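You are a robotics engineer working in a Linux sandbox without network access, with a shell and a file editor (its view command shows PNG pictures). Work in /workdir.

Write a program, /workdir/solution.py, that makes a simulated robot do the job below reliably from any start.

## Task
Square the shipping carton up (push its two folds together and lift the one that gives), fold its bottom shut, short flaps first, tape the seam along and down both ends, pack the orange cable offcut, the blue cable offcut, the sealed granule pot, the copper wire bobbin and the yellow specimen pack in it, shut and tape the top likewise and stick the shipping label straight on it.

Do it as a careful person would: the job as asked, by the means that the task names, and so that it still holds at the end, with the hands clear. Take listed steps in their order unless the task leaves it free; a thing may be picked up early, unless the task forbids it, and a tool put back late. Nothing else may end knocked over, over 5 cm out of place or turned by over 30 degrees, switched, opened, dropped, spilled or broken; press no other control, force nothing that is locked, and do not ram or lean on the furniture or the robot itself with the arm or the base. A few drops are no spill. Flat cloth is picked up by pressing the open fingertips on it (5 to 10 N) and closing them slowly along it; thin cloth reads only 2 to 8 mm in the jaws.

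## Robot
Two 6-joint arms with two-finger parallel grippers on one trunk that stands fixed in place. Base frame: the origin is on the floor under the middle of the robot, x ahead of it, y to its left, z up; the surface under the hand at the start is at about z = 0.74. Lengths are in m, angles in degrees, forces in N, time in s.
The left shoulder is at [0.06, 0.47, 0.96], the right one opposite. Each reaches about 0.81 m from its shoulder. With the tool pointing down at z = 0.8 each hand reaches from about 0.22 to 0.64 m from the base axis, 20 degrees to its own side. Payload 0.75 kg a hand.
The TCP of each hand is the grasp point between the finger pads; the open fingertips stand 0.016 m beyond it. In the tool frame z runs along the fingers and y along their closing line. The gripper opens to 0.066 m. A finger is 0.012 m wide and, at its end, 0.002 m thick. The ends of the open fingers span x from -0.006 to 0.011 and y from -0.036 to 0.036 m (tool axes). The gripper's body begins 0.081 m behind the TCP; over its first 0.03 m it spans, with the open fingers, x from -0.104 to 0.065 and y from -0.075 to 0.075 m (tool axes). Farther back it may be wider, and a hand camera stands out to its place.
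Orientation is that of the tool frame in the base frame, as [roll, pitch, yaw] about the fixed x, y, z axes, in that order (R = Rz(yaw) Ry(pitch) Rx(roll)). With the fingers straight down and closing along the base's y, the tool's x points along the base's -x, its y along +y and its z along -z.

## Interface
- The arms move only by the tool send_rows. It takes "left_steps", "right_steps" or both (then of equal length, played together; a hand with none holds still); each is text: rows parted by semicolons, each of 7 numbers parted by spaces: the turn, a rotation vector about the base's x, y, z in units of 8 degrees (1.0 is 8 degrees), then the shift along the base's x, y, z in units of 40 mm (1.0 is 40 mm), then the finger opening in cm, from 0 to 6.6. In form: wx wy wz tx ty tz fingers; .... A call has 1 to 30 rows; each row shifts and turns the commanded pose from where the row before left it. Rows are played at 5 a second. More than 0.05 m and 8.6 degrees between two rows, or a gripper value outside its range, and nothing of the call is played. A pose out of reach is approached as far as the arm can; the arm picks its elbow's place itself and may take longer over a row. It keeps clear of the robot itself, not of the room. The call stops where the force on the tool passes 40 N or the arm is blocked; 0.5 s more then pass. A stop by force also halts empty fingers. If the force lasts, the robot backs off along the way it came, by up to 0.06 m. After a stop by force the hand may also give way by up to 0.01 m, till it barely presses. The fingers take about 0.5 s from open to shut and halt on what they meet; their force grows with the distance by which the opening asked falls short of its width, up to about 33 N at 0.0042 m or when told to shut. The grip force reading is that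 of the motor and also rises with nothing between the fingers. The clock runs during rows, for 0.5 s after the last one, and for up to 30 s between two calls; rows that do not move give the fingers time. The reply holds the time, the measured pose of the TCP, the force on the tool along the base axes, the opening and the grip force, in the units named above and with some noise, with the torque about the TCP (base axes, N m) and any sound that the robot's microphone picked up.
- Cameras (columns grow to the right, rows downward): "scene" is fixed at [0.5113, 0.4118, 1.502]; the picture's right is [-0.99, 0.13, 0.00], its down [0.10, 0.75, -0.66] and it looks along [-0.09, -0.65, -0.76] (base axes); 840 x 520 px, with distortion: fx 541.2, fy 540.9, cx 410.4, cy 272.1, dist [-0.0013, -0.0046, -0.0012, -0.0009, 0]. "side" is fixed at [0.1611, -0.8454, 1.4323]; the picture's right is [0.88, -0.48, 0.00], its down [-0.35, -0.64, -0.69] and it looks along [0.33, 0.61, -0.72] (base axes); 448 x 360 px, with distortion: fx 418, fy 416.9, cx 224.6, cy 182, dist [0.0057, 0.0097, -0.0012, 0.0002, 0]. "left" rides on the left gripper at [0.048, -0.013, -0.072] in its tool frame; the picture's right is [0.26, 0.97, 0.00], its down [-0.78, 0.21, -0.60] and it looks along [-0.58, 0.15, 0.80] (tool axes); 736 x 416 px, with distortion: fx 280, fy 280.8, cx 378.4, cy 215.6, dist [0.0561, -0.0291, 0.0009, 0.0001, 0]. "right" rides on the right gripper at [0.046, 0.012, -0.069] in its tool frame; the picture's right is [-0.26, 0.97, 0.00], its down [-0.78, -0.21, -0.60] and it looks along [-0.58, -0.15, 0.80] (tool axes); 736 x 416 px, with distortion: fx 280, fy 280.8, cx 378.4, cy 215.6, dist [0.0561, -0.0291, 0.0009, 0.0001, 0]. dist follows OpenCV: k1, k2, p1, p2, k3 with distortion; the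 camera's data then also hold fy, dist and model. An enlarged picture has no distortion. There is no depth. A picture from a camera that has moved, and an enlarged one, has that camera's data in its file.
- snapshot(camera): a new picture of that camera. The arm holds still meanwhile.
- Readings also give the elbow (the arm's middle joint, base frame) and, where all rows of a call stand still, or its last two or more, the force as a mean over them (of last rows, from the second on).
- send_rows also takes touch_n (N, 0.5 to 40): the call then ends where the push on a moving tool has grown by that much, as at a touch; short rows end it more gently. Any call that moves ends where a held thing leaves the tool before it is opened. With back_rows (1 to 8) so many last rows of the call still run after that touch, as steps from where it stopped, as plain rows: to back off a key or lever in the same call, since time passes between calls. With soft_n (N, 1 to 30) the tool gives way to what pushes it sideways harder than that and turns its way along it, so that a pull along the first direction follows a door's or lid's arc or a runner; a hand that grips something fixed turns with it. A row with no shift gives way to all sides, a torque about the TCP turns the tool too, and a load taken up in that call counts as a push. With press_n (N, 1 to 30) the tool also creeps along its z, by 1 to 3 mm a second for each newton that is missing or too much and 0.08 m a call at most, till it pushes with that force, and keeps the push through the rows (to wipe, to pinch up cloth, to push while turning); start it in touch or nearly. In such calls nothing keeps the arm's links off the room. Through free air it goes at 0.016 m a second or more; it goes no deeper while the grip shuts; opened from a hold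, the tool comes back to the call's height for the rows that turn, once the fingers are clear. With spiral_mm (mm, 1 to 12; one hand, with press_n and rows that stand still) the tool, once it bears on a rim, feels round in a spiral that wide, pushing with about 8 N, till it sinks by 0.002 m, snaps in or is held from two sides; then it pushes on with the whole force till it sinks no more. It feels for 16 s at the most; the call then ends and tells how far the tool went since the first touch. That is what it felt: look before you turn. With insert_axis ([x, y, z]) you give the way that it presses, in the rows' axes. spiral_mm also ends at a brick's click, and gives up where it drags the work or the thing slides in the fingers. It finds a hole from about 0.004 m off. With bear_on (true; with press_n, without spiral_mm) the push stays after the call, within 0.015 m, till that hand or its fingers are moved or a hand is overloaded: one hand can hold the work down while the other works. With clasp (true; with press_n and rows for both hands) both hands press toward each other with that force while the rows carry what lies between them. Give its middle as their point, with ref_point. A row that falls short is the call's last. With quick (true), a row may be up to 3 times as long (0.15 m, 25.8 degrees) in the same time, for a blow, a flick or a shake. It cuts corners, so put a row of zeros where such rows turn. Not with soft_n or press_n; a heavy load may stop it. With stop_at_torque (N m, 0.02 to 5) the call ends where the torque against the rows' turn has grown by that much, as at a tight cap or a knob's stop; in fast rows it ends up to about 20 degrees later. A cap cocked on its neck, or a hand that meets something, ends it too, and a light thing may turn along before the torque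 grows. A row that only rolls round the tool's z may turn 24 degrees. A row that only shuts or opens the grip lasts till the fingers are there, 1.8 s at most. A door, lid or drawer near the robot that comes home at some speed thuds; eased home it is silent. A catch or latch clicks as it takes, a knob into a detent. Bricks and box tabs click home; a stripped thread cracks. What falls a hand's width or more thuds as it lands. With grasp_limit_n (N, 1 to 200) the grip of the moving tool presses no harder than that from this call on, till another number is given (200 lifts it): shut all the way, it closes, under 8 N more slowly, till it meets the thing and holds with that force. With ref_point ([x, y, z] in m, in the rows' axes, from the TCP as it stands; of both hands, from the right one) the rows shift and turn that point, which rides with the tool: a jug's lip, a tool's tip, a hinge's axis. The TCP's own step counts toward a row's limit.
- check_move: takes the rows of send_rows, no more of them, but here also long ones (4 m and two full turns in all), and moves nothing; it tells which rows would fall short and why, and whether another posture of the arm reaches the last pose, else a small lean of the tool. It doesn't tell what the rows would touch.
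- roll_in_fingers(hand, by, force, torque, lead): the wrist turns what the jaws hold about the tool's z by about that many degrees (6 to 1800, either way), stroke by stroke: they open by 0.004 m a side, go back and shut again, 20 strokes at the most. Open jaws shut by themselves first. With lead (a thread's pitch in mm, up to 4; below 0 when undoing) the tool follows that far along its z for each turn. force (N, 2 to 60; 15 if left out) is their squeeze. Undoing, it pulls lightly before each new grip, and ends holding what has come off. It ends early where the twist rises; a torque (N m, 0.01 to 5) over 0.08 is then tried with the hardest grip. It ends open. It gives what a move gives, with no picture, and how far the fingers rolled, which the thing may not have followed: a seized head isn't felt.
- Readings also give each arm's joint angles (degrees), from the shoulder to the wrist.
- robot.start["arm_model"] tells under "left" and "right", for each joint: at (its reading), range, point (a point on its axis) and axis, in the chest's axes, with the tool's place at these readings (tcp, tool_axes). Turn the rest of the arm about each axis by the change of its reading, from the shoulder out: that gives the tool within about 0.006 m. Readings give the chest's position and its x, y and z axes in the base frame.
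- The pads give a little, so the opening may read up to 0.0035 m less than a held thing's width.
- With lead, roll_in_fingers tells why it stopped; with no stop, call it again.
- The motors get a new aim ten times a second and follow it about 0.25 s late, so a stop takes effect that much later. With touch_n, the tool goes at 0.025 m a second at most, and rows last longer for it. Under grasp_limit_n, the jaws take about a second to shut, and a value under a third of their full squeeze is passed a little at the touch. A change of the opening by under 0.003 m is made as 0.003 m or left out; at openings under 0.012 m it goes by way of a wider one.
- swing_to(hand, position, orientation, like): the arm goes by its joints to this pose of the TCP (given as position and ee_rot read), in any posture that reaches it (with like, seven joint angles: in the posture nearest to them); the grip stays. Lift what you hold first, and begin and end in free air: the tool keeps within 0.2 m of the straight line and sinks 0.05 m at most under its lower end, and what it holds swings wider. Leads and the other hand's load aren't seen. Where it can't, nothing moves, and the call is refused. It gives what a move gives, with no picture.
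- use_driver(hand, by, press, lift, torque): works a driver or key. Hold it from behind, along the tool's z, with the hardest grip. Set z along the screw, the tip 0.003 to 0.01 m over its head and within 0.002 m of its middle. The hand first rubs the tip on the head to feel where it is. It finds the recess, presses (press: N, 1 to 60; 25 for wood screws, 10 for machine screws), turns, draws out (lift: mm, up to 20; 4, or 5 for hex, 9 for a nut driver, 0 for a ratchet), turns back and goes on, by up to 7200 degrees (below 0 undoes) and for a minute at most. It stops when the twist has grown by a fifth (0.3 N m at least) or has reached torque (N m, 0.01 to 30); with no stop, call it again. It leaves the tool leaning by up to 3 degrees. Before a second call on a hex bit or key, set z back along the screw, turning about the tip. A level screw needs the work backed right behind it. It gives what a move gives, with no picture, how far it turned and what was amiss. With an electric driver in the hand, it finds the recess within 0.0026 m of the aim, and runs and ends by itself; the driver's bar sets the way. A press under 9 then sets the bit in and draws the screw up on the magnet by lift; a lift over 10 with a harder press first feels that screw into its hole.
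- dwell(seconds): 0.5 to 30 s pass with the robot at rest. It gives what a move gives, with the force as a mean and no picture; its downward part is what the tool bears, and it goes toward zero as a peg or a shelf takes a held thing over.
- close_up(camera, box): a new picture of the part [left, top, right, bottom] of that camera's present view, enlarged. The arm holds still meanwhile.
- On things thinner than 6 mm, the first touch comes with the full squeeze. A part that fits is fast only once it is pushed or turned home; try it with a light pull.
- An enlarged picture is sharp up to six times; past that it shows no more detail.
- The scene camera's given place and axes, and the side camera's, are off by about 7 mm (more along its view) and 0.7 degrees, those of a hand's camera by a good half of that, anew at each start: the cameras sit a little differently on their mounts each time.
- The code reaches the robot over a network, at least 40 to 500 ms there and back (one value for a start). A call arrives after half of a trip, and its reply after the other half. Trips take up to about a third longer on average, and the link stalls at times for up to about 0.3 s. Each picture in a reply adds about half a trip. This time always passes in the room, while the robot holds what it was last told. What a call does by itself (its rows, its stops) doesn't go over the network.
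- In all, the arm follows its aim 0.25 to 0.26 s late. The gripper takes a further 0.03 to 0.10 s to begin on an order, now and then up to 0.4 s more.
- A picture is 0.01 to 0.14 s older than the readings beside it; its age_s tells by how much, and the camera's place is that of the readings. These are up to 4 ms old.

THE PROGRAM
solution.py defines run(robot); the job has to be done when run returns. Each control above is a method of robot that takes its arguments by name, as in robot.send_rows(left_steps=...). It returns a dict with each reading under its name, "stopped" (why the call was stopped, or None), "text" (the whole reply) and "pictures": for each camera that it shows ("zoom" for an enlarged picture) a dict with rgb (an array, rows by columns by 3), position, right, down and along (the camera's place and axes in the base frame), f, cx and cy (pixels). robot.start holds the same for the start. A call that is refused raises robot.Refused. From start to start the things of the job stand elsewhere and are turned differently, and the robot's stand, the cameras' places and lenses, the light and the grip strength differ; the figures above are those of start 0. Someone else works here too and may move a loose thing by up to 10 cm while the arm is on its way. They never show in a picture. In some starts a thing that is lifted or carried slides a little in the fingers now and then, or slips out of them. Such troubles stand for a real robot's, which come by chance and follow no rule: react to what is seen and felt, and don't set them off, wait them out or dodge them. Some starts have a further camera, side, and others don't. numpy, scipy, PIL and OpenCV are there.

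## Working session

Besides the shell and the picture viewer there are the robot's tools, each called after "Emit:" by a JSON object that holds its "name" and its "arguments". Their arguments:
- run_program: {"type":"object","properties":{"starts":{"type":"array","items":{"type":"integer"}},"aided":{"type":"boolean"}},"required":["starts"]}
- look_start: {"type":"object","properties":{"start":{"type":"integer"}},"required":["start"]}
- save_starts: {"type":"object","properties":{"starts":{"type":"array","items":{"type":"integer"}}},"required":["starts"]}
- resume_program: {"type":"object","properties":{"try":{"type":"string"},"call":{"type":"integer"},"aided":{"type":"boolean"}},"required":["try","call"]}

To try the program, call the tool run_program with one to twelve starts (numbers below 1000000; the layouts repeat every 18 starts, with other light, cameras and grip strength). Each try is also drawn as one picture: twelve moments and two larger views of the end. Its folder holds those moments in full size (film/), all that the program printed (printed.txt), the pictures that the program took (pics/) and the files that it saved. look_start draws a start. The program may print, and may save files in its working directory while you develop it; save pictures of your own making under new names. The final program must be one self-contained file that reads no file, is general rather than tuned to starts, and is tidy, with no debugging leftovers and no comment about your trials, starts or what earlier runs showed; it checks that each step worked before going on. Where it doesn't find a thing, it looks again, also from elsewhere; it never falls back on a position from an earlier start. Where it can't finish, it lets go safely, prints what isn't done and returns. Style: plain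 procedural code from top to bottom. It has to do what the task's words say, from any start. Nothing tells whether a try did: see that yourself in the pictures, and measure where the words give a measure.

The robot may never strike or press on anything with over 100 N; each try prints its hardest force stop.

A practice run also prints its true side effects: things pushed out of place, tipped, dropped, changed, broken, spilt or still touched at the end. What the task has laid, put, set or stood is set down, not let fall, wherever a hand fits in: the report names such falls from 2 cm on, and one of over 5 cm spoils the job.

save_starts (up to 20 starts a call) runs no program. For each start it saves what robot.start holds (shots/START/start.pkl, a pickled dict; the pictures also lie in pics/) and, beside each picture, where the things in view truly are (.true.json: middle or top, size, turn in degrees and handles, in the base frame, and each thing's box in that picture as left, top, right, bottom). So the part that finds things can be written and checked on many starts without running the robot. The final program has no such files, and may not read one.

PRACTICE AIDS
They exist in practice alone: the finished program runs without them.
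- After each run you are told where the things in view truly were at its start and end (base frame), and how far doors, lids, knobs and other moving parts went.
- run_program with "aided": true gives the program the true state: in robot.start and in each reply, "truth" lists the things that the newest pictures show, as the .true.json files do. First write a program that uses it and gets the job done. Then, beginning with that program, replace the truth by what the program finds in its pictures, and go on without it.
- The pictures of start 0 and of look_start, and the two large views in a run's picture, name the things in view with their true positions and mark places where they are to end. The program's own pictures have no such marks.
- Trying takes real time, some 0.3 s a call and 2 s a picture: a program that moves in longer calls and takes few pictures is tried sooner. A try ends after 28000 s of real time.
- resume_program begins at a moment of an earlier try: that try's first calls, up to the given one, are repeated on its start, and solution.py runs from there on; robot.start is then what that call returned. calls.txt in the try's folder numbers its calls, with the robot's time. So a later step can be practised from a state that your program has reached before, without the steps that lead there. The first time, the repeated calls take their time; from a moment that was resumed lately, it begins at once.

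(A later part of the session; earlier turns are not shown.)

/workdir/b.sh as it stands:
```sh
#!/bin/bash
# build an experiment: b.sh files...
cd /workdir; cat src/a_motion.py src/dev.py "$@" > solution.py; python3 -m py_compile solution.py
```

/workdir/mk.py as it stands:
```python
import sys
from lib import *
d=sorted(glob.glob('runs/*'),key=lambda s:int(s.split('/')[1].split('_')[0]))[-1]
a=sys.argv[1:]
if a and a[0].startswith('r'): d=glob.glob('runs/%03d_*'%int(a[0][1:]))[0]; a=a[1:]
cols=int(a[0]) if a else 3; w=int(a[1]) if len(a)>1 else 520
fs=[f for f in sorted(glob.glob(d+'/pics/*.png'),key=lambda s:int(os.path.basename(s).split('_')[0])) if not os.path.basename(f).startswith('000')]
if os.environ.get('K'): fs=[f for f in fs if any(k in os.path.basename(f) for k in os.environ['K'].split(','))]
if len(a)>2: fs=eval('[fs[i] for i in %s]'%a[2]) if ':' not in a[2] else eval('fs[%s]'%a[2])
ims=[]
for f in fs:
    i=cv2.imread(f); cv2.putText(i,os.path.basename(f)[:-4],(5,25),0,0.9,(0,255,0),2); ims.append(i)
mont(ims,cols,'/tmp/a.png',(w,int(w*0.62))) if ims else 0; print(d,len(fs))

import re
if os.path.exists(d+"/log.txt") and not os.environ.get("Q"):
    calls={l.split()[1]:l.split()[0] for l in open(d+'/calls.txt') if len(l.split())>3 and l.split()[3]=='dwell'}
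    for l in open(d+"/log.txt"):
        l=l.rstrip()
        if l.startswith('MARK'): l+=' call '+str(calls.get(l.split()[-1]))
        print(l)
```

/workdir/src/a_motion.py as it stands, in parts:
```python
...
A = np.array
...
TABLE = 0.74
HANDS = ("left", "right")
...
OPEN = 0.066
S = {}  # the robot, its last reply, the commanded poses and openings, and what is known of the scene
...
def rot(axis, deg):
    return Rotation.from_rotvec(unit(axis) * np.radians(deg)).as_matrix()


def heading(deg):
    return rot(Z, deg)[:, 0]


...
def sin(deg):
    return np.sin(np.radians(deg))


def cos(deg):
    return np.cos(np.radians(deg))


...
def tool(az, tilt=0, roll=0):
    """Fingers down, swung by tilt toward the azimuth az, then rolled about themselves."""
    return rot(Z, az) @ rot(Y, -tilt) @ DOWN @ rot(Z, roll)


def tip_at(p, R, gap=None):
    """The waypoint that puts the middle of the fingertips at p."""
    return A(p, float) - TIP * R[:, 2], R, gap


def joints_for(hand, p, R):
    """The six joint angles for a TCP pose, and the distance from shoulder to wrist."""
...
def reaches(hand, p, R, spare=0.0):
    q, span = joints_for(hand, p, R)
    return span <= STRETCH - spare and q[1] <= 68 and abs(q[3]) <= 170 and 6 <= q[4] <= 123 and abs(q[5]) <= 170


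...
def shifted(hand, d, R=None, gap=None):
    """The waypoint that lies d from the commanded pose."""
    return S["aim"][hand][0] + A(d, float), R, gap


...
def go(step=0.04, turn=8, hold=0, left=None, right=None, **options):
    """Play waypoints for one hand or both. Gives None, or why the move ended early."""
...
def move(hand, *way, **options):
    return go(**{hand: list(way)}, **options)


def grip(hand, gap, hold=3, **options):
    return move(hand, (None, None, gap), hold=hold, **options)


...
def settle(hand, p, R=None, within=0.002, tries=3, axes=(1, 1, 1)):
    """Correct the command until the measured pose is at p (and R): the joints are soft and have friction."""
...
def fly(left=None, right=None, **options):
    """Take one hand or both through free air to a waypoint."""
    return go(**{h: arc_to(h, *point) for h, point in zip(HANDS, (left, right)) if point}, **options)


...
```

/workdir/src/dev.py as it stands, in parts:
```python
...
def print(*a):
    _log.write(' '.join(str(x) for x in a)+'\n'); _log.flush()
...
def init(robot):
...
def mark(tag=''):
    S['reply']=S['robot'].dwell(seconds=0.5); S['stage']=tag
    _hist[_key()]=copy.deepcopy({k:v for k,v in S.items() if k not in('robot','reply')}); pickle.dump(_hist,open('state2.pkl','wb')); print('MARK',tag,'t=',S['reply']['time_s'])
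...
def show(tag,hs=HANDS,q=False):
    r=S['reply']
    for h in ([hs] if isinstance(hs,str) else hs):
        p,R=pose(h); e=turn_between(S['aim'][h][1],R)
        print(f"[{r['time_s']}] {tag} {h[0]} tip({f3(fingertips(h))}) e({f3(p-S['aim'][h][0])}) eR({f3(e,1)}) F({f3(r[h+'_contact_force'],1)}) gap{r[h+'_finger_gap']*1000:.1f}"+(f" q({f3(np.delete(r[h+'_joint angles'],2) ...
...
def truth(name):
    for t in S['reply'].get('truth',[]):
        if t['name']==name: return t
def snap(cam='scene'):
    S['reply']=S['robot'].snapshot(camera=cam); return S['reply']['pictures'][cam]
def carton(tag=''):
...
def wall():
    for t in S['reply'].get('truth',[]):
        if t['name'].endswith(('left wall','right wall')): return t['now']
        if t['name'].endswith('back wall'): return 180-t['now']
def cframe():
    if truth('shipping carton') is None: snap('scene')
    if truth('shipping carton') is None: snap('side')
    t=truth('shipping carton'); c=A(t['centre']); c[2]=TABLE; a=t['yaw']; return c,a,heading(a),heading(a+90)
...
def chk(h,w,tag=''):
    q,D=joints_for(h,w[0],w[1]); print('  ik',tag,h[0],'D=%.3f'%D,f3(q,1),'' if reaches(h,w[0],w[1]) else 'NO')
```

Emit:
{"name": "resume_program", "arguments": {"try": "016_start14", "call": 29, "aided": true}}

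```text
start 14: the program ran to its end; ended at 99 s after 19 calls; force stops 1, the hardest at 40 N; side effects: ship carton back is still touched; ship carton left top is still touched; picture: runs/017_start14/film.png
truly, at the start (base frame, m): shipping carton middle [0.44, -0.215, 0.742], turned -90.0 degrees; orange cable offcut middle [0.375, -0.04, 0.754], turned 0.0 degrees; shipping carton inside top [0.395, -0.215, 0.828], turned -90.0 degrees; blue cable offcut middle [0.375, 0.02, 0.752], turned 0.0 degrees; sealed granule pot middle [0.378, 0.122, 0.76], turned 159.0 degrees; copper wire bobbin middle [0.504, 0.208, 0.758], turned 161.0 degrees; yellow specimen pack middle [0.51, 0.115, 0.754], turned -90.0 degrees; shipping label middle [0.56, 0.0, 0.815], turned -90.0 degrees; shipping carton front bottom flap middle [0.346, -0.215, 0.742], turned to 0.0 degrees (shut 90.0, open 0.0); shipping carton left bottom flap middle [0.35, -0.18, 0.749], turned to 0.0 degrees (shut 90.0, open 0.0); shipping carton back bottom flap middle [0.346, -0.385, 0.752], turned to 0.0 degrees (shut 90.0, open 0.0); shipping carton left wall middle [0.44, -0.18, 0.749], turned to 2.0 degrees (shut 90.0, open 0.0); shipping carton back wall middle [0.44, -0.385, 0.752], turned to 178.0 degrees (shut 90.0, open 0.0); shipping carton right bottom flap middle [0.35, -0.42, 0.745], turned to -0.0 degrees (shut 90.0, open 0.0); shipping carton right wall middle [0.44, -0.42, 0.745], turned to 2.0 degrees (shut 90.0, open 0.0); shipping carton front top flap middle [0.534, -0.215, 0.742], turned to 0.0 degrees (shut 90.0, open 0.0)
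truly, at the end (base frame, m): shipping carton middle [0.355, -0.181, 0.758], turned -76.0 degrees; orange cable offcut middle [0.359, 0.279, 0.754], turned 1.0 degrees; shipping carton inside top [0.311, -0.181, 0.845], turned -76.0 degrees; blue cable offcut middle [0.36, 0.339, 0.752], turned 0.0 degrees; sealed granule pot middle [0.378, 0.122, 0.76], turned 159.0 degrees; copper wire bobbin middle [0.504, 0.208, 0.758], turned 161.0 degrees; yellow specimen pack middle [0.51, 0.115, 0.754], turned -90.0 degrees; shipping label middle [0.56, 0.0, 0.815], turned -90.0 degrees; shipping carton left top flap middle [0.413, -0.033, 0.827], turned to 0.1 degrees (shut 90.0, open 0.0); shipping carton right wall middle [0.384, -0.289, 0.859], turned to 88.8 degrees (shut 90.0, open 0.0); shipping carton left wall middle [0.326, -0.055, 0.829], turned to 88.8 degrees (shut 90.0, open 0.0); shipping carton right bottom flap middle [0.296, -0.311, 0.861], turned to -0.0 degrees (shut 90.0, open 0.0); shipping carton back wall middle [0.354, -0.163, 0.93], turned to 91.2 degrees (shut 90.0, open 0.0); shipping carton right top flap middle [0.471, -0.268, 0.857], turned to -0.0 degrees (shut 90.0, open 0.0); shipping carton front top flap middle [0.446, -0.159, 0.756], turned to 1.2 degrees (shut 90.0, open 0.0); shipping carton back bottom flap middle [0.263, -0.185, 0.932], turned to 0.0 degrees (shut 90.0, open 0.0)
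truly, parts that move: shipping carton front bottom flap turns from 90 (shut) to 0 (open) degrees: 0 at the start, 0 to 0.2 on the way, 0.2 at the end; shipping carton left bottom flap turns from 90 (shut) to 0 (open) degrees: 0 at the start, 0 to 0 on the way, 0 at the end; shipping carton back bottom flap turns from 90 (shut) to 0 (open) degrees: 0 at the start, 0 to 0 on the way, 0 at the end; shipping carton left wall turns from 90 (shut) to 0 (open) degrees: 2 at the start, 2 to 135 on the way, 88.8 at the end; shipping carton back wall turns from 90 (shut) to 0 (open) degrees: 178 at the start, 45 to 178 on the way, 91.2 at the end; shipping carton right bottom flap turns from 90 (shut) to 0 (open) degrees: -0 at the start, -0 to -0 on the way, -0 at the end; shipping carton right wall turns from 90 (shut) to 0 (open) degrees: 2 at the start, 2 to 135 on the way, 88.8 at the end; shipping carton front top flap turns from 90 (shut) to 0 (open) degrees: 0 at the start, 0 to 1.2 on the way, 1.2 at the end
```

```bash
cd /workdir; python3 mk.py 3 440 -3:
```

```text
runs/017_start14 3
resumed 016_start14 0.0005 down
[56.9] push l tip(387 -42 742) e(8 0 10) eR(0 -1 0) F(-8 19 11) gap0.0
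[56.9] push r tip(374 -453 752) e(4 -5 -1) eR(0 -1 -2) F(5 -13 -4) gap11.1
   T  C(383 -163 742) yaw-92 tilt0 W=2
[58.3] arc8 r tip(380 -451 765) e(5 -11 -3) eR(-1 -1 -3) F(3 -18 -4) gap9.9
   T  C(387 -161 742) yaw-91 tilt0 W=6
[60.6] arc20 r tip(381 -444 799) e(6 -12 -1) eR(0 -2 -2) F(3 -17 -3) gap10.5
   T  C(387 -161 742) yaw-91 tilt0 W=18
[63.8] arc40 r tip(382 -417 850) e(6 -12 3) eR(0 -2 -2) F(-3 -17 7) gap11.1
   T  C(388 -161 742) yaw-91 tilt0 W=38
[67.0] arc60 r tip(383 -369 891) e(6 -6 8) eR(0 -2 -2) F(-5 -13 16) gap12.9
   T  C(388 -162 742) yaw-91 tilt0 W=61
[70.3] arc80 r tip(383 -310 910) e(4 1 9) eR(1 -1 -1) F(-1 -5 13) gap14.3
   T  C(388 -163 743) yaw-91 tilt0 W=83
  STOP left hand out of reach, approached as far as the arm can: row 2 (row 2: joint 6 at its end (1 is at the shoulder); short by 0.009 m and 1.0 degrees)
   T left off C(389 -163 742) yaw-91 tilt0 W=83
MARK at80 t= 72.5 call 38
[75.1] arc95 r tip(384 -272 908) e(3 -3 5) eR(0 -1 -1) F(-7 -6 2) gap12.5
   T  C(389 -185 744) yaw-91 tilt1 W=104
[77.7] arc110 r tip(386 -234 894) e(4 -9 0) eR(-1 -1 -1) F(-6 -13 0) gap11.2
   T  C(389 -215 773) yaw-90 tilt6 W=135
  STOP stopped in row 8 (right hand): F passed its limit at 40 N (the readings are from after the stop); the commanded pose is now the measured one
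[79.9] arc122 r tip(403 -231 883) e(0 0 0) eR(0 0 0) F(3 -1 1) gap11.3
   T  C(406 -204 763) yaw-86 tilt10 W=135
[83.7] back r tip(381 -267 905) e(0 3 -2) eR(0 0 0) F(6 3 -2) gap13.2
   T  C(381 -194 743) yaw-88 tilt1 W=108
   T off C(355 -182 756) yaw-78 tilt6 W=90 ft=1
MARK squared t= 87.9 call 46
   T 10s C(355 -181 758) yaw-76 tilt7 W=89 ft=1
```

View /tmp/a.png

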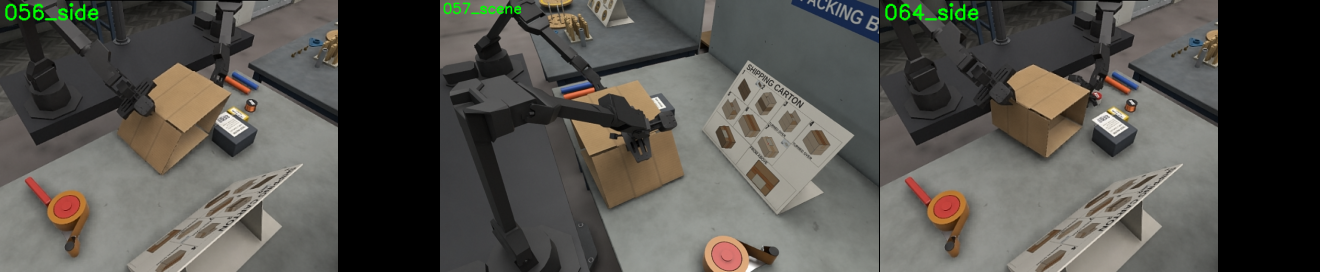

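```bash
cd /workdir; cat > dev/e13.py <<'EOF'
def run(robot):
    init(robot); snap('side')
    c,a,e,u=cframe()
    move('left',shifted('left',-e*0.05+Z*0.03,S['aim']['left'][1]@rot(Z,40)),step=0.01); move('left',shifted('left',-e*0.15+Z*0.1,S['aim']['left'][1]@rot(Z,90)),step=0.01); carton('left off')
    p0=S['aim']['right'][0]+0.012*(e*cos(80)+Z*sin(80))
    def arc(W,push=0.012):
        k=min(W,90)
        return (p0+0.17*(e*(cos(W)-cos(80))+Z*(sin(W)-sin(80)))-push*(e*cos(k)+Z*sin(k)),)
    W0=80
    for W in(90,100,104):
        move('right',*[arc(w) for w in np.linspace(W0,W,int((W-W0)/1.5)+1)[1:]]); W0=W; show('arc%d'%W,'right'); carton()
    move('right',*[arc(w,0.008) for w in np.linspace(W0,90,10)[1:]]); show('back','right'); carton()
    move('right',shifted('right',Z*0.04+e*0.02),step=0.004); carton('off'); move('right',shifted('right',Z*0.04+e*0.1),step=0.01); mark('squared'); S['reply']=robot.dwell(seconds=10); carton('10s'); snap('side')
EOF
./b.sh dev/e13.py
```

```text
(no output)
```

Emit:
{"name": "resume_program", "arguments": {"try": "017_start14", "call": 38, "aided": true}}

```text
start 14: the program ran to its end; ended at 99 s after 12 calls; force stops 0; side effects: none; picture: runs/018_start14/film.png
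truly, at the start (base frame, m): shipping carton middle [0.44, -0.215, 0.742], turned -90.0 degrees; orange cable offcut middle [0.375, -0.04, 0.754], turned 0.0 degrees; shipping carton inside top [0.395, -0.215, 0.828], turned -90.0 degrees; blue cable offcut middle [0.375, 0.02, 0.752], turned 0.0 degrees; sealed granule pot middle [0.378, 0.122, 0.76], turned 159.0 degrees; copper wire bobbin middle [0.504, 0.208, 0.758], turned 161.0 degrees; yellow specimen pack middle [0.51, 0.115, 0.754], turned -90.0 degrees; shipping label middle [0.56, 0.0, 0.815], turned -90.0 degrees; shipping carton front bottom flap middle [0.346, -0.215, 0.742], turned to 0.0 degrees (shut 90.0, open 0.0); shipping carton left bottom flap middle [0.35, -0.18, 0.749], turned to 0.0 degrees (shut 90.0, open 0.0); shipping carton back bottom flap middle [0.346, -0.385, 0.752], turned to 0.0 degrees (shut 90.0, open 0.0); shipping carton left wall middle [0.44, -0.18, 0.749], turned to 2.0 degrees (shut 90.0, open 0.0); shipping carton back wall middle [0.44, -0.385, 0.752], turned to 178.0 degrees (shut 90.0, open 0.0); shipping carton right bottom flap middle [0.35, -0.42, 0.745], turned to -0.0 degrees (shut 90.0, open 0.0); shipping carton right wall middle [0.44, -0.42, 0.745], turned to 2.0 degrees (shut 90.0, open 0.0); shipping carton front top flap middle [0.534, -0.215, 0.742], turned to 0.0 degrees (shut 90.0, open 0.0)
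truly, at the end (base frame, m): shipping carton middle [0.389, -0.191, 0.742], turned -91.0 degrees; orange cable offcut middle [0.359, 0.279, 0.754], turned 1.0 degrees; blue cable offcut middle [0.36, 0.339, 0.752], turned 0.0 degrees; sealed granule pot middle [0.378, 0.122, 0.76], turned 159.0 degrees; copper wire bobbin middle [0.504, 0.208, 0.758], turned 161.0 degrees; yellow specimen pack middle [0.51, 0.115, 0.754], turned -90.0 degrees; shipping label middle [0.56, 0.0, 0.815], turned -90.0 degrees; shipping carton left wall middle [0.391, -0.115, 0.816], turned to 57.2 degrees (shut 90.0, open 0.0); shipping carton left bottom flap middle [0.301, -0.113, 0.816], turned to 0.0 degrees (shut 90.0, open 0.0); shipping carton left top flap middle [0.481, -0.118, 0.816], turned to 0.8 degrees (shut 90.0, open 0.0); shipping carton back wall middle [0.387, -0.283, 0.888], turned to 122.8 degrees (shut 90.0, open 0.0); shipping carton right wall middle [0.385, -0.358, 0.814], turned to 57.2 degrees (shut 90.0, open 0.0); shipping carton back bottom flap middle [0.293, -0.28, 0.888], turned to 0.0 degrees (shut 90.0, open 0.0); shipping carton back top flap middle [0.48, -0.285, 0.888], turned to 0.0 degrees (shut 90.0, open 0.0); shipping carton front bottom flap middle [0.295, -0.188, 0.742], turned to 0.2 degrees (shut 90.0, open 0.0); shipping carton front top flap middle [0.483, -0.193, 0.742], turned to 0.1 degrees (shut 90.0, open 0.0)
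truly, parts that move: shipping carton front bottom flap turns from 90 (shut) to 0 (open) degrees: 0 at the start, 0 to 0.2 on the way, 0.2 at the end; shipping carton left bottom flap turns from 90 (shut) to 0 (open) degrees: 0 at the start, 0 to 0 on the way, 0 at the end; shipping carton back bottom flap turns from 90 (shut) to 0 (open) degrees: 0 at the start, 0 to 0 on the way, 0 at the end; shipping carton left wall turns from 90 (shut) to 0 (open) degrees: 2 at the start, 2 to 126.4 on the way, 57.2 at the end; shipping carton back wall turns from 90 (shut) to 0 (open) degrees: 178 at the start, 53.6 to 178 on the way, 122.8 at the end; shipping carton right bottom flap turns from 90 (shut) to 0 (open) degrees: -0 at the start, -0 to -0 on the way, -0 at the end; shipping carton right wall turns from 90 (shut) to 0 (open) degrees: 2 at the start, 2 to 126.4 on the way, 57.2 at the end; shipping carton front top flap turns from 90 (shut) to 0 (open) degrees: 0 at the start, 0 to 0.1 on the way, 0.1 at the end
```

```bash
cd /workdir; python3 mk.py 3 440 -1:
```

```text
runs/018_start14 1
resumed 017_start14 0.0005 at80
  STOP left hand out of reach, approached as far as the arm can: row 1 (row 1: joint 6 at its end (1 is at the shoulder); short by 0.009 m and 6.0 degrees)
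  STOP left hand out of reach, approached as far as the arm can: row 1 (row 1: joint 6 at its end (1 is at the shoulder); short by 0.006 m and 3.0 degrees)
   T left off C(389 -162 742) yaw-91 tilt0 W=83
[76.2] arc90 r tip(384 -282 912) e(4 1 8) eR(1 -2 -1) F(-6 -3 7) gap13.7
   T  C(389 -162 742) yaw-91 tilt0 W=92
[78.0] arc100 r tip(383 -257 905) e(3 -3 3) eR(0 -1 -1) F(-7 -7 1) gap12.2
   T  C(389 -206 753) yaw-91 tilt1 W=117 lt=1
[79.0] arc104 r tip(384 -249 900) e(4 -6 1) eR(0 -1 -1) F(-6 -10 1) gap11.8
   T  C(389 -221 762) yaw-91 tilt1 W=126 lt=1
[81.5] back r tip(385 -279 908) e(5 4 0) eR(0 -1 -1) F(8 3 1) gap13.4
   T  C(390 -192 742) yaw-91 tilt0 W=103 lt=1
   T off C(389 -191 742) yaw-91 tilt0 W=57 lt=1
MARK squared t= 88.5 call 48
   T 10s C(389 -191 742) yaw-91 tilt0 W=57 lt=1
```

```bash
cd /workdir; cat > dev/e14.py <<'EOF'
def run(robot):
    init(robot); snap('side')
    c,a,e,u=cframe(); RL=tool(a,40,-90); RR=tool(a+180,40,90)
    move('left',shifted('left',-e*0.05+Z*0.06)); fly(left=tip_at(c-e*0.22+Z*0.1,RL,0))
    for Wm,hold,Wr in((92,0,65),(92,25,70),(130,0,80),(130,25,85)):
        c,a,e,u=cframe(); W0=wall(); H=c+e*0.121+Z*0.003; print('==',Wm,hold,Wr)
        def arc(W,push=0.010):
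            k=min(W,90); corner=H+0.171*(e*cos(W)+Z*sin(W))
            return tip_at(corner+RR[:,2]*0.009-push*(e*cos(k)+Z*sin(k)),RR,0.024)
        w=arc(W0,0)
        go(left=[tip_at(c-e*0.15+Z*0.03,RL),tip_at(c-e*0.135-Z*0.005,RL)],right=[(w[0]-RR[:,2]*0.06,RR,0.024)],step=0.02); settle('right',w[0]-RR[:,2]*0.03)
        go(left=[tip_at(c-e*0.120-Z*0.008,RL)],right=[w],step=0.006)
        path=lambda a0,a1,p=0.010:[arc(w,p) for w in np.linspace(a0,a1,int(abs(a1-a0)/2)+2)[1:]]
        move('right',*path(W0,82)); carton('82')
        if Wm>100: move('left',tip_at(c-e*0.17+Z*0.03,RL),tip_at(c-e*0.26+Z*0.08,RL),step=0.02); carton('left off')
        move('right',*path(82,Wm)); show('top','right'); carton('max')
        if hold: S['reply']=robot.dwell(seconds=hold); carton('held')
        move('right',*path(Wm,Wr,0.006)); carton('back')
        move('right',shifted('right',(e*cos(Wr)+Z*sin(Wr))*0.04),step=0.002); carton('off')
        go(left=[tip_at(c-e*0.22+Z*0.1,RL)],right=[shifted('right',e*0.08+Z*0.03)]); carton('clear')
    mark('end'); snap('side')
EOF
./b.sh dev/e14.py
```

```text
(no output)
```

Emit:
{"name": "resume_program", "arguments": {"try": "018_start14", "call": 48, "aided": true}}

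```text
start 14: the program ran to its end; ended at 247 s after 46 calls; force stops 0; side effects: none; picture: runs/019_start14/film.png
truly, at the start (base frame, m): shipping carton middle [0.44, -0.215, 0.742], turned -90.0 degrees; orange cable offcut middle [0.375, -0.04, 0.754], turned 0.0 degrees; shipping carton inside top [0.395, -0.215, 0.828], turned -90.0 degrees; blue cable offcut middle [0.375, 0.02, 0.752], turned 0.0 degrees; sealed granule pot middle [0.378, 0.122, 0.76], turned 159.0 degrees; copper wire bobbin middle [0.504, 0.208, 0.758], turned 161.0 degrees; yellow specimen pack middle [0.51, 0.115, 0.754], turned -90.0 degrees; shipping label middle [0.56, 0.0, 0.815], turned -90.0 degrees; shipping carton front bottom flap middle [0.346, -0.215, 0.742], turned to 0.0 degrees (shut 90.0, open 0.0); shipping carton left bottom flap middle [0.35, -0.18, 0.749], turned to 0.0 degrees (shut 90.0, open 0.0); shipping carton back bottom flap middle [0.346, -0.385, 0.752], turned to 0.0 degrees (shut 90.0, open 0.0); shipping carton left wall middle [0.44, -0.18, 0.749], turned to 2.0 degrees (shut 90.0, open 0.0); shipping carton back wall middle [0.44, -0.385, 0.752], turned to 178.0 degrees (shut 90.0, open 0.0); shipping carton right bottom flap middle [0.35, -0.42, 0.745], turned to -0.0 degrees (shut 90.0, open 0.0); shipping carton right wall middle [0.44, -0.42, 0.745], turned to 2.0 degrees (shut 90.0, open 0.0); shipping carton front top flap middle [0.534, -0.215, 0.742], turned to 0.0 degrees (shut 90.0, open 0.0)
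truly, at the end (base frame, m): shipping carton middle [0.395, -0.25, 0.742], turned -98.0 degrees; orange cable offcut middle [0.359, 0.279, 0.754], turned 1.0 degrees; blue cable offcut middle [0.36, 0.339, 0.752], turned 0.0 degrees; sealed granule pot middle [0.378, 0.125, 0.76], turned 159.0 degrees; copper wire bobbin middle [0.504, 0.208, 0.758], turned 161.0 degrees; yellow specimen pack middle [0.51, 0.115, 0.754], turned -90.0 degrees; shipping label middle [0.56, 0.0, 0.815], turned -90.0 degrees; shipping carton left wall middle [0.413, -0.124, 0.828], turned to 93.8 degrees (shut 90.0, open 0.0); shipping carton left bottom flap middle [0.323, -0.112, 0.828], turned to 0.1 degrees (shut 90.0, open 0.0); shipping carton left top flap middle [0.501, -0.139, 0.829], turned to 4.0 degrees (shut 90.0, open 0.0); shipping carton right wall middle [0.379, -0.365, 0.829], turned to 93.8 degrees (shut 90.0, open 0.0); label feeder middle [0.586, 0.0, 0.777], turned -90.0 degrees; shipping carton right bottom flap middle [0.29, -0.353, 0.828], turned to -0.1 degrees (shut 90.0, open 0.0); shipping carton right top flap middle [0.468, -0.378, 0.828], turned to -0.0 degrees (shut 90.0, open 0.0); shipping carton back wall middle [0.397, -0.239, 0.915], turned to 86.2 degrees (shut 90.0, open 0.0); shipping carton back bottom flap middle [0.304, -0.226, 0.915], turned to 0.0 degrees (shut 90.0, open 0.0)
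truly, parts that move: shipping carton front bottom flap turns from 90 (shut) to 0 (open) degrees: 0 at the start, 0 to 0.4 on the way, 0.4 at the end; shipping carton left bottom flap turns from 90 (shut) to 0 (open) degrees: 0 at the start, 0 to 0.1 on the way, 0.1 at the end; shipping carton back bottom flap turns from 90 (shut) to 0 (open) degrees: 0 at the start, 0 to 0 on the way, 0 at the end; shipping carton left wall turns from 90 (shut) to 0 (open) degrees: 2 at the start, 2 to 135 on the way, 93.8 at the end; shipping carton back wall turns from 90 (shut) to 0 (open) degrees: 178 at the start, 45 to 178 on the way, 86.2 at the end; shipping carton right bottom flap turns from 90 (shut) to 0 (open) degrees: -0 at the start, -0.1 to -0 on the way, -0.1 at the end; shipping carton right wall turns from 90 (shut) to 0 (open) degrees: 2 at the start, 2 to 135 on the way, 93.8 at the end; shipping carton front top flap turns from 90 (shut) to 0 (open) degrees: 0 at the start, 0 to 0.7 on the way, 0.6 at the end
```

```bash
cd /workdir; python3 mk.py 3 440 -1:
```

```text
runs/019_start14 1
resumed 018_start14 0.0003 squared
== 92 0 65
   T 82 C(391 -188 742) yaw-91 tilt0 W=83 lt=1
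[107.0] top r tip(395 -300 910) e(7 0 13) eR(1 -2 -2) F(-1 -3 10) gap25.1
   T max C(390 -216 744) yaw-91 tilt1 W=102 lt=1
   T back C(393 -212 742) yaw-91 tilt0 W=74 lt=1
   T off C(391 -200 742) yaw-92 tilt0 W=57 lt=1
   T clear C(391 -200 742) yaw-92 tilt0 W=57 lt=1
== 92 25 70
   T 82 C(393 -197 742) yaw-91 tilt0 W=84 lt=1
[128.1] top r tip(397 -314 913) e(9 -5 16) eR(1 -2 -2) F(-6 -15 23) gap25.3
   T max C(398 -198 742) yaw-93 tilt0 W=91 lt=1
   T held C(399 -203 742) yaw-93 tilt0 W=94 lt=1
   T back C(399 -203 742) yaw-93 tilt0 W=73 lt=1
   T off C(398 -198 742) yaw-94 tilt0 W=57 lt=1
   T clear C(398 -198 742) yaw-94 tilt0 W=57 lt=1
== 130 0 80
   T 82 C(400 -193 742) yaw-93 tilt0 W=83 lt=1
   T left off C(400 -193 742) yaw-93 tilt0 W=84 lt=1
[180.7] top r tip(404 -209 868) e(6 -6 10) eR(0 -1 -2) F(-14 -17 16) gap24.2
   T max C(394 -208 742) yaw-97 tilt0 W=135 bt=-11 lt=17
   T back C(396 -229 742) yaw-98 tilt1 W=98 bt=-1
   T off C(395 -229 742) yaw-98 tilt0 W=83 bt=-1
   T clear C(395 -229 742) yaw-98 tilt0 W=81 lt=4
== 130 25 85
   T 82 C(395 -229 742) yaw-98 tilt0 W=84 bt=-1 lt=4
   T left off C(396 -229 742) yaw-98 tilt0 W=84 bt=-1
[209.0] top r tip(399 -234 865) e(5 0 8) eR(0 -1 -1) F(-8 -8 8) gap23.7
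   T max C(395 -231 742) yaw-98 tilt0 W=135 ft=1 lt=5
   T held C(397 -229 742) yaw-98 tilt0 W=135 ft=1 lt=6
   T back C(395 -250 742) yaw-98 tilt0 W=99 bt=-1
   T off C(395 -250 742) yaw-98 tilt0 W=94 bt=-1
   T clear C(395 -250 742) yaw-98 tilt0 W=94 lt=4
MARK end t= 246.9 call 93
```

```bash
cd /workdir
python3 - <<'EOF'
import sys; sys.path.insert(0,'src')
from a_motion import *
def c(h,p,R,t):
    w=tip_at(p,R); q,D=joints_for(h,w[0],R); print(t,h[0],'%.3f'%D,np.round(q),reaches(h,w[0],R))
for yc in(-0.17,-0.25):
  for r in(90,45,0,-45,-90):
    c('left',[0.38,yc+0.12,0.85],tool(-90,90,r),(yc,r))
  for r in(-90,-45,0,45,90):
    c('right',[0.38,yc-0.12,0.85],tool(90,90,r),(yc,r))
EOF
```

```text
(-0.17, 90) l 0.455 [ -44.   52.   94. -128.   67. -116.] True
(-0.17, 45) l 0.455 [ -44.   52.   94. -128.   67. -161.] True
(-0.17, 0) l 0.455 [ -44.   52.   94. -128.   67.  154.] True
(-0.17, -45) l 0.455 [ -44.   52.   94. -128.   67.  109.] True
(-0.17, -90) l 0.455 [ -44.   52.   94. -128.   67.   64.] True
(-0.17, -90) r 0.340 [ -6.  43. 123.  84.  92. 104.] True
(-0.17, -45) r 0.340 [ -6.  43. 123.  84.  92. 149.] True
(-0.17, 0) r 0.340 [  -6.   43.  123.   84.   92. -166.] True
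(-0.17, 45) r 0.340 [  -6.   43.  123.   84.   92. -121.] True
(-0.17, 90) r 0.340 [ -6.  43. 123.  84.  92. -76.] True
(-0.25, 90) l 0.512 [ -50.   59.   76. -130.   57. -123.] True
(-0.25, 45) l 0.512 [ -50.   59.   76. -130.   57. -168.] True
(-0.25, 0) l 0.512 [ -50.   59.   76. -130.   57.  147.] True
(-0.25, -45) l 0.512 [ -50.   59.   76. -130.   57.  102.] True
(-0.25, -90) l 0.512 [ -50.   59.   76. -130.   57.   57.] True
(-0.25, -90) r 0.358 [-20.  44. 119.  71.  96. 107.] True
(-0.25, -45) r 0.358 [-20.  44. 119.  71.  96. 152.] True
(-0.25, 0) r 0.358 [ -20.   44.  119.   71.   96. -163.] True
(-0.25, 45) r 0.358 [ -20.   44.  119.   71.   96. -118.] True
(-0.25, 90) r 0.358 [-20.  44. 119.  71.  96. -73.] True
```

```bash
cd /workdir; cat > dev/e15.py <<'EOF'
def both(mid,az,half,spin,gap=OPEN,tilt=90):
    e=heading(az)
    return dict(left=[tip_at(mid-e*half,tool(az,tilt,-90-spin),gap)],right=[tip_at(mid+e*half,tool(az+180,tilt,90+spin),gap)])
def run(robot):
    init(robot); snap('side')
    c,a,e,u=cframe(); mid=c+Z*0.12
    b=both(mid+Z*0.03,a,0.17,0); fly(left=b['left'][0],right=b['right'][0])
    b=both(mid,a,0.15,0); go(**b)
    for h in HANDS: settle(h,*b[h][0][:2])
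    show('ready',q=True); mark('ready')
    go(**both(mid,a,0.112,0),step=0.004,hold=2); show('clasp'); carton()
    mid=mid+Z*0.085
    go(**both(mid,a,0.112,0),step=0.008); show('lift'); carton()
    for sp in(45,90):
        go(**both(mid,a,0.112,sp),turn=4); show('spin'); carton()
    snap('side')
    mid=A([0.39,-0.19,mid[2]])
    go(**both(mid,-90,0.112,90),step=0.008,turn=2); show('over'); carton()
    mid[2]=TABLE+0.128
    go(**both(mid,-90,0.112,90),step=0.005,hold=2); show('down'); carton()
    go(**both(mid,-90,0.17,90),step=0.005); carton('free'); mark('standing'); snap('side'); snap('left'); snap('scene')
    for t in S['reply']['truth']:
        if 'carton' in t['name']: print({k:v for k,v in t.items() if k in('name','centre','top','size','yaw','tilt','foot_top_z')})
EOF
./b.sh dev/e15.py
```

```text
(no output)
```

Emit:
{"name": "resume_program", "arguments": {"try": "019_start14", "call": 93, "aided": true}}

```text
start 14: the program ran to its end; ended at 281 s after 21 calls; force stops 0; side effects: none; picture: runs/020_start14/film.png
truly, at the start (base frame, m): shipping carton middle [0.44, -0.215, 0.742], turned -90.0 degrees; orange cable offcut middle [0.375, -0.04, 0.754], turned 0.0 degrees; shipping carton inside top [0.395, -0.215, 0.828], turned -90.0 degrees; blue cable offcut middle [0.375, 0.02, 0.752], turned 0.0 degrees; sealed granule pot middle [0.378, 0.122, 0.76], turned 159.0 degrees; copper wire bobbin middle [0.504, 0.208, 0.758], turned 161.0 degrees; yellow specimen pack middle [0.51, 0.115, 0.754], turned -90.0 degrees; shipping label middle [0.56, 0.0, 0.815], turned -90.0 degrees; shipping carton front bottom flap middle [0.346, -0.215, 0.742], turned to 0.0 degrees (shut 90.0, open 0.0); shipping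 carton left bottom flap middle [0.35, -0.18, 0.749], turned to 0.0 degrees (shut 90.0, open 0.0); shipping carton back bottom flap middle [0.346, -0.385, 0.752], turned to 0.0 degrees (shut 90.0, open 0.0); shipping carton left wall middle [0.44, -0.18, 0.749], turned to 2.0 degrees (shut 90.0, open 0.0); shipping carton back wall middle [0.44, -0.385, 0.752], turned to 178.0 degrees (shut 90.0, open 0.0); shipping carton right bottom flap middle [0.35, -0.42, 0.745], turned to -0.0 degrees (shut 90.0, open 0.0); shipping carton right wall middle [0.44, -0.42, 0.745], turned to 2.0 degrees (shut 90.0, open 0.0); shipping carton front top flap middle [0.534, -0.215, 0.742], turned to 0.0 degrees (shut 90.0, open 0.0)
truly, at the end (base frame, m): shipping carton middle [0.283, -0.183, 0.876], turned -89.0 degrees; orange cable offcut middle [0.359, 0.279, 0.754], turned 1.0 degrees; blue cable offcut middle [0.36, 0.339, 0.752], turned 0.0 degrees; copper wire bobbin middle [0.504, 0.208, 0.758], turned 161.0 degrees; yellow specimen pack middle [0.51, 0.115, 0.754], turned -90.0 degrees; shipping label middle [0.56, 0.0, 0.815], turned -90.0 degrees; shipping carton right wall middle [0.373, -0.307, 0.876], turned to 86.9 degrees (shut 90.0, open 0.0); shipping carton left wall middle [0.367, -0.064, 0.876], turned to 86.9 degrees (shut 90.0, open 0.0); shipping carton left top flap middle [0.367, -0.067, 0.787], turned to 4.0 degrees (shut 90.0, open 0.0); shipping carton right top flap middle [0.373, -0.307, 0.787], turned to -0.0 degrees (shut 90.0, open 0.0); shipping carton right bottom flap middle [0.373, -0.307, 0.966], turned to -0.1 degrees (shut 90.0, open 0.0); shipping carton left bottom flap middle [0.367, -0.064, 0.966], turned to 0.1 degrees (shut 90.0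, open 0.0); shipping carton back wall middle [0.457, -0.188, 0.876], turned to 93.1 degrees (shut 90.0, open 0.0); shipping carton back top flap middle [0.458, -0.188, 0.783], turned to -1.2 degrees (shut 90.0, open 0.0); label feeder middle [0.586, 0.0, 0.777], turned -90.0 degrees; shipping carton back bottom flap middle [0.457, -0.188, 0.97], turned to 0.0 degrees (shut 90.0, open 0.0)
truly, parts that move: shipping carton front bottom flap turns from 90 (shut) to 0 (open) degrees: 0 at the start, 0 to 1.2 on the way, 1.1 at the end; shipping carton left bottom flap turns from 90 (shut) to 0 (open) degrees: 0 at the start, 0 to 0.1 on the way, 0.1 at the end; shipping carton back bottom flap turns from 90 (shut) to 0 (open) degrees: 0 at the start, 0 to 0 on the way, 0 at the end; shipping carton left wall turns from 90 (shut) to 0 (open) degrees: 2 at the start, 2 to 135 on the way, 86.9 at the end; shipping carton back wall turns from 90 (shut) to 0 (open) degrees: 178 at the start, 45 to 178 on the way, 93.1 at the end; shipping carton right bottom flap turns from 90 (shut) to 0 (open) degrees: -0 at the start, -0.1 to -0 on the way, -0.1 at the end; shipping carton right wall turns from 90 (shut) to 0 (open) degrees: 2 at the start, 2 to 135 on the way, 86.9 at the end; shipping carton front top flap turns from 90 (shut) to 0 (open) degrees: 0 at the start, 0 to 0.7 on the way, 0.6 at the end
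```

```bash
cd /workdir; python3 mk.py 2 500 -4:
```

```text
runs/020_start14 4
resumed 019_start14 0.0004 end
[256.3] ready l tip(415 -102 858) e(7 1 8) eR(2 0 -1) F(1 -1 2) gap65.9 q(43 62 67 114 64 -45)
[256.3] ready r tip(374 -399 860) e(6 6 9) eR(1 0 -2) F(-4 3 4) gap65.9 q(-27 41 125 72 95 -76)
MARK ready t= 257.5 call 102
[260.9] clasp l tip(439 -122 863) e(28 17 4) eR(2 0 2) F(-7 26 5) gap65.9
[260.9] clasp r tip(391 -369 861) e(10 -8 1) eR(1 1 -4) F(2 -19 -8) gap65.8
   T  C(411 -243 743) yaw-101 tilt1 W=88 bt=-1 lt=4
[263.7] lift l tip(438 -123 910) e(27 17 -34) eR(4 2 1) F(16 3 -10) gap65.9
[263.7] lift r tip(393 -367 947) e(12 -6 2) eR(1 1 -4) F(2 -17 -3) gap65.9
   T  C(414 -237 809) yaw-100 tilt10 W=76 lt=4
[266.8] spin l tip(442 -122 921) e(31 17 -23) eR(3 1 1) F(10 6 -5) gap65.9
[266.8] spin r tip(393 -367 948) e(12 -6 3) eR(-1 1 -4) F(1 -16 -4) gap65.9
   T  C(335 -231 845) yaw-99 tilt45 W=85 lt=4
[269.8] spin l tip(442 -122 926) e(31 17 -19) eR(2 1 1) F(12 10 -5) gap65.9
[269.8] spin r tip(388 -368 945) e(8 -7 0) eR(-2 1 -2) F(-4 -17 -4) gap65.9
   T  C(297 -226 926) yaw-100 tilt90 W=90 lt=4
[272.4] over l tip(414 -64 919) e(23 14 -25) eR(2 1 1) F(9 14 -8) gap65.9
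[272.4] over r tip(402 -317 951) e(11 -15 7) eR(-2 0 -3) F(-7 -24 4) gap65.9
   T  C(288 -186 925) yaw-90 tilt89 W=87 lt=4
[276.6] down l tip(415 -61 875) e(24 17 7) eR(0 1 1) F(-7 31 8) gap65.9
[276.6] down r tip(405 -313 886) e(15 -11 19) eR(-1 0 -3) F(-4 -18 20) gap65.7
   T  C(290 -183 876) yaw-90 tilt90 W=88 lt=4
   T free C(283 -183 876) yaw-89 tilt90 W=87 bt=-1 lt=4
MARK standing t= 280.8 call 111
{'name': 'shipping carton', 'centre': [0.283, -0.183, 0.876], 'size': [0.24, 0.101, 0.004], 'yaw': -89.0, 'tilt': 90, 'foot_top_z': [0.826, 0.927]}
{'name': 'shipping carton inside', 'top': [0.37, -0.181, 0.921], 'size': [0.228, 0.158], 'yaw': -89.0}
{'name': 'shipping carton right wall', 'centre': [0.373, -0.307, 0.876]}
{'name': 'shipping carton left wall', 'centre': [0.367, -0.064, 0.876]}
{'name': 'shipping carton left top flap', 'centre': [0.367, -0.067, 0.787]}
{'name': 'shipping carton right top flap', 'centre': [0.373, -0.307, 0.787]}
{'name': 'shipping carton right bottom flap', 'centre': [0.373, -0.307, 0.966]}
{'name': 'shipping carton left bottom flap', 'centre': [0.367, -0.064, 0.966]}
{'name': 'shipping carton back wall', 'centre': [0.457, -0.188, 0.876]}
{'name': 'shipping carton back top flap', 'centre': [0.458, -0.188, 0.783]}
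```

View /tmp/a.png

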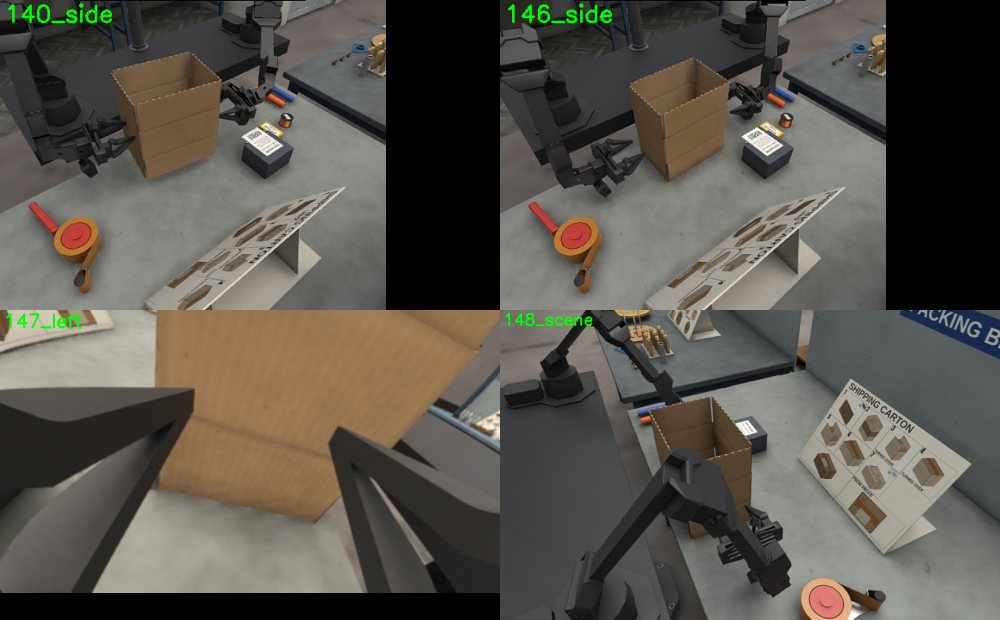

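```bash
cd /workdir; cat > dev/fl0.py <<'EOF'
def sframe():
    """standing carton: centre of the walls, yaw of e"""
    if truth('shipping carton') is None or truth('shipping carton inside') is None: snap('side')
    t=truth('shipping carton'); i=truth('shipping carton inside')
    c=A(i['top']); c[2]=t['centre'][2]; return c,t['yaw']
def flap_path(hinge,inward,a0,a1,r,R,off=0.004,gap=None):
    return [tip_at(hinge+r*(Z*cos(t)+inward*sin(t))+off*(Z*sin(t)-inward*cos(t)),R,gap) for t in np.linspace(a0,a1,int(abs(a1-a0)/5)+2)]
EOF
cat > dev/e16.py <<'EOF'
def run(robot):
    init(robot); snap('side')
    go(left=[shifted('left',Y*0.03+Z*0.1)],right=[shifted('right',-Y*0.03+Z*0.1)])
    for h,s,tilt in(('right',1,15),('left',-1,32)):
        c,a=sframe(); e=heading(a); hinge=c+e*0.12*s+Z*0.047; R=tool(a+90+90*s,tilt); print('==',h)
        w=flap_path(hinge,-e*s,-25,-20,0.065,R,gap=0)[0]; chk(h,w); fly(**{h:w}); settle(h,w[0])
        a0=-25
        for a1 in(15,45,90,135):
            move(h,*flap_path(hinge,-e*s,a0,a1,0.06,R)); a0=a1; show(a1,h); carton()
        move(h,shifted(h,-Z*0.006)); show('press',h); carton(); S['reply']=robot.dwell(seconds=4 if s>0 else 12); snap('side')
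        move(h,*flap_path(hinge,-e*s,135,70,0.06,R)); carton('back'); move(h,shifted(h,Z*0.08+e*s*0.05),shifted(h,Z*0.08+e*s*0.15)); carton('off')
    mark('shorts')
    c,a=sframe(); u=heading(a+90); g=c+u*0.087+Z*0.105; R=tool(a+180)
    fly(left=(A([0.3,0.2,1.05]),tool(-45,30)),right=(g+Z*0.07,R,0.04)); chk('right',(g+Z*0.07,R)); move('right',(g,),step=0.01); settle('right',g); grip('right',0); show('pinch','right'); carton()
    move('right',shifted('right',Z*0.045),step=0.005,hold=2); show('lift','right'); carton(); snap('side')
    c2=A([0.40,-0.18,c[2]])
    way=[(c+(c2-c)*k+heading(a+90+(-180-a)*k)*0.087+Z*0.15,tool(a+180+(-180-a)*k)) for k in np.linspace(0,1,25)[1:]]
    move('right',*way); carton('turned'); move('right',shifted('right',-Z*0.045),step=0.005,hold=2); carton('down'); grip('right',0.04); move('right',shifted('right',Z*0.07)); carton('free'); snap('side'); mark('yawed')
EOF
./b.sh dev/fl0.py dev/e16.py
```

```text
(no output)
```

Emit:
{"name": "resume_program", "arguments": {"try": "020_start14", "call": 111, "aided": true}}

```text
start 14: the program ran to its end; ended at 378 s after 42 calls; force stops 1, the hardest at 43 N; side effects: none; picture: runs/021_start14/film.png
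truly, at the start (base frame, m): shipping carton middle [0.44, -0.215, 0.742], turned -90.0 degrees; orange cable offcut middle [0.375, -0.04, 0.754], turned 0.0 degrees; shipping carton inside top [0.395, -0.215, 0.828], turned -90.0 degrees; blue cable offcut middle [0.375, 0.02, 0.752], turned 0.0 degrees; sealed granule pot middle [0.378, 0.122, 0.76], turned 159.0 degrees; copper wire bobbin middle [0.504, 0.208, 0.758], turned 161.0 degrees; yellow specimen pack middle [0.51, 0.115, 0.754], turned -90.0 degrees; shipping label middle [0.56, 0.0, 0.815], turned -90.0 degrees; shipping carton front bottom flap middle [0.346, -0.215, 0.742], turned to 0.0 degrees (shut 90.0, open 0.0); shipping carton left bottom flap middle [0.35, -0.18, 0.749], turned to 0.0 degrees (shut 90.0, open 0.0); shipping carton back bottom flap middle [0.346, -0.385, 0.752], turned to 0.0 degrees (shut 90.0, open 0.0); shipping carton left wall middle [0.44, -0.18, 0.749], turned to 2.0 degrees (shut 90.0, open 0.0); shipping carton back wall middle [0.44, -0.385, 0.752], turned to 178.0 degrees (shut 90.0, open 0.0); shipping carton right bottom flap middle [0.35, -0.42, 0.745], turned to -0.0 degrees (shut 90.0, open 0.0); shipping carton right wall middle [0.44, -0.42, 0.745], turned to 2.0 degrees (shut 90.0, open 0.0); shipping carton front top flap middle [0.534, -0.215, 0.742], turned to 0.0 degrees (shut 90.0, open 0.0)
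truly, at the end (base frame, m): shipping carton middle [0.396, -0.092, 0.876], turned -176.0 degrees; orange cable offcut middle [0.359, 0.279, 0.754], turned 1.0 degrees; shipping carton inside top [0.402, -0.179, 0.921], turned -176.0 degrees; blue cable offcut middle [0.36, 0.339, 0.752], turned 0.0 degrees; sealed granule pot middle [0.377, 0.148, 0.76], turned 165.0 degrees; copper wire bobbin middle [0.504, 0.208, 0.758], turned 161.0 degrees; yellow specimen pack middle [0.51, 0.115, 0.754], turned -90.0 degrees; shipping label middle [0.56, 0.0, 0.815], turned -90.0 degrees; shipping carton back bottom flap middle [0.369, -0.263, 0.97], turned to 1.3 degrees (shut 90.0, open 0.0); shipping carton left bottom flap middle [0.503, -0.17, 0.966], turned to 1.4 degrees (shut 90.0, open 0.0); shipping carton back wall middle [0.369, -0.264, 0.876], turned to 103.1 degrees (shut 90.0, open 0.0); shipping carton right bottom flap middle [0.262, -0.186, 0.966], turned to 1.4 degrees (shut 90.0, open 0.0); shipping carton front bottom flap middle [0.396, -0.093, 0.97], turned to 1.0 degrees (shut 90.0, open 0.0); shipping carton left wall middle [0.504, -0.17, 0.876], turned to 76.9 degrees (shut 90.0, open 0.0); shipping carton right wall middle [0.261, -0.186, 0.876], turned to 76.9 degrees (shut 90.0, open 0.0); shipping carton back top flap middle [0.369, -0.263, 0.783], turned to 1.0 degrees (shut 90.0, open 0.0)
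truly, parts that move: shipping carton front bottom flap turns from 90 (shut) to 0 (open) degrees: 0 at the start, 0 to 1.1 on the way, 1 at the end; shipping carton left bottom flap turns from 90 (shut) to 0 (open) degrees: 0 at the start, 0 to 2.6 on the way, 1.4 at the end; shipping carton back bottom flap turns from 90 (shut) to 0 (open) degrees: 0 at the start, -2.5 to 1.3 on the way, 1.3 at the end; shipping carton left wall turns from 90 (shut) to 0 (open) degrees: 2 at the start, 2 to 93.8 on the way, 76.9 at the end; shipping carton back wall turns from 90 (shut) to 0 (open) degrees: 178 at the start, 86.2 to 178 on the way, 103.1 at the end; shipping carton right bottom flap turns from 90 (shut) to 0 (open) degrees: -0 at the start, -0.1 to 5 on the way, 1.4 at the end; shipping carton right wall turns from 90 (shut) to 0 (open) degrees: 2 at the start, 2 to 93.8 on the way, 76.9 at the end; shipping carton front top flap turns from 90 (shut) to 0 (open) degrees: 0 at the start, -0.8 to 0 on the way, -0.8 at the end
```

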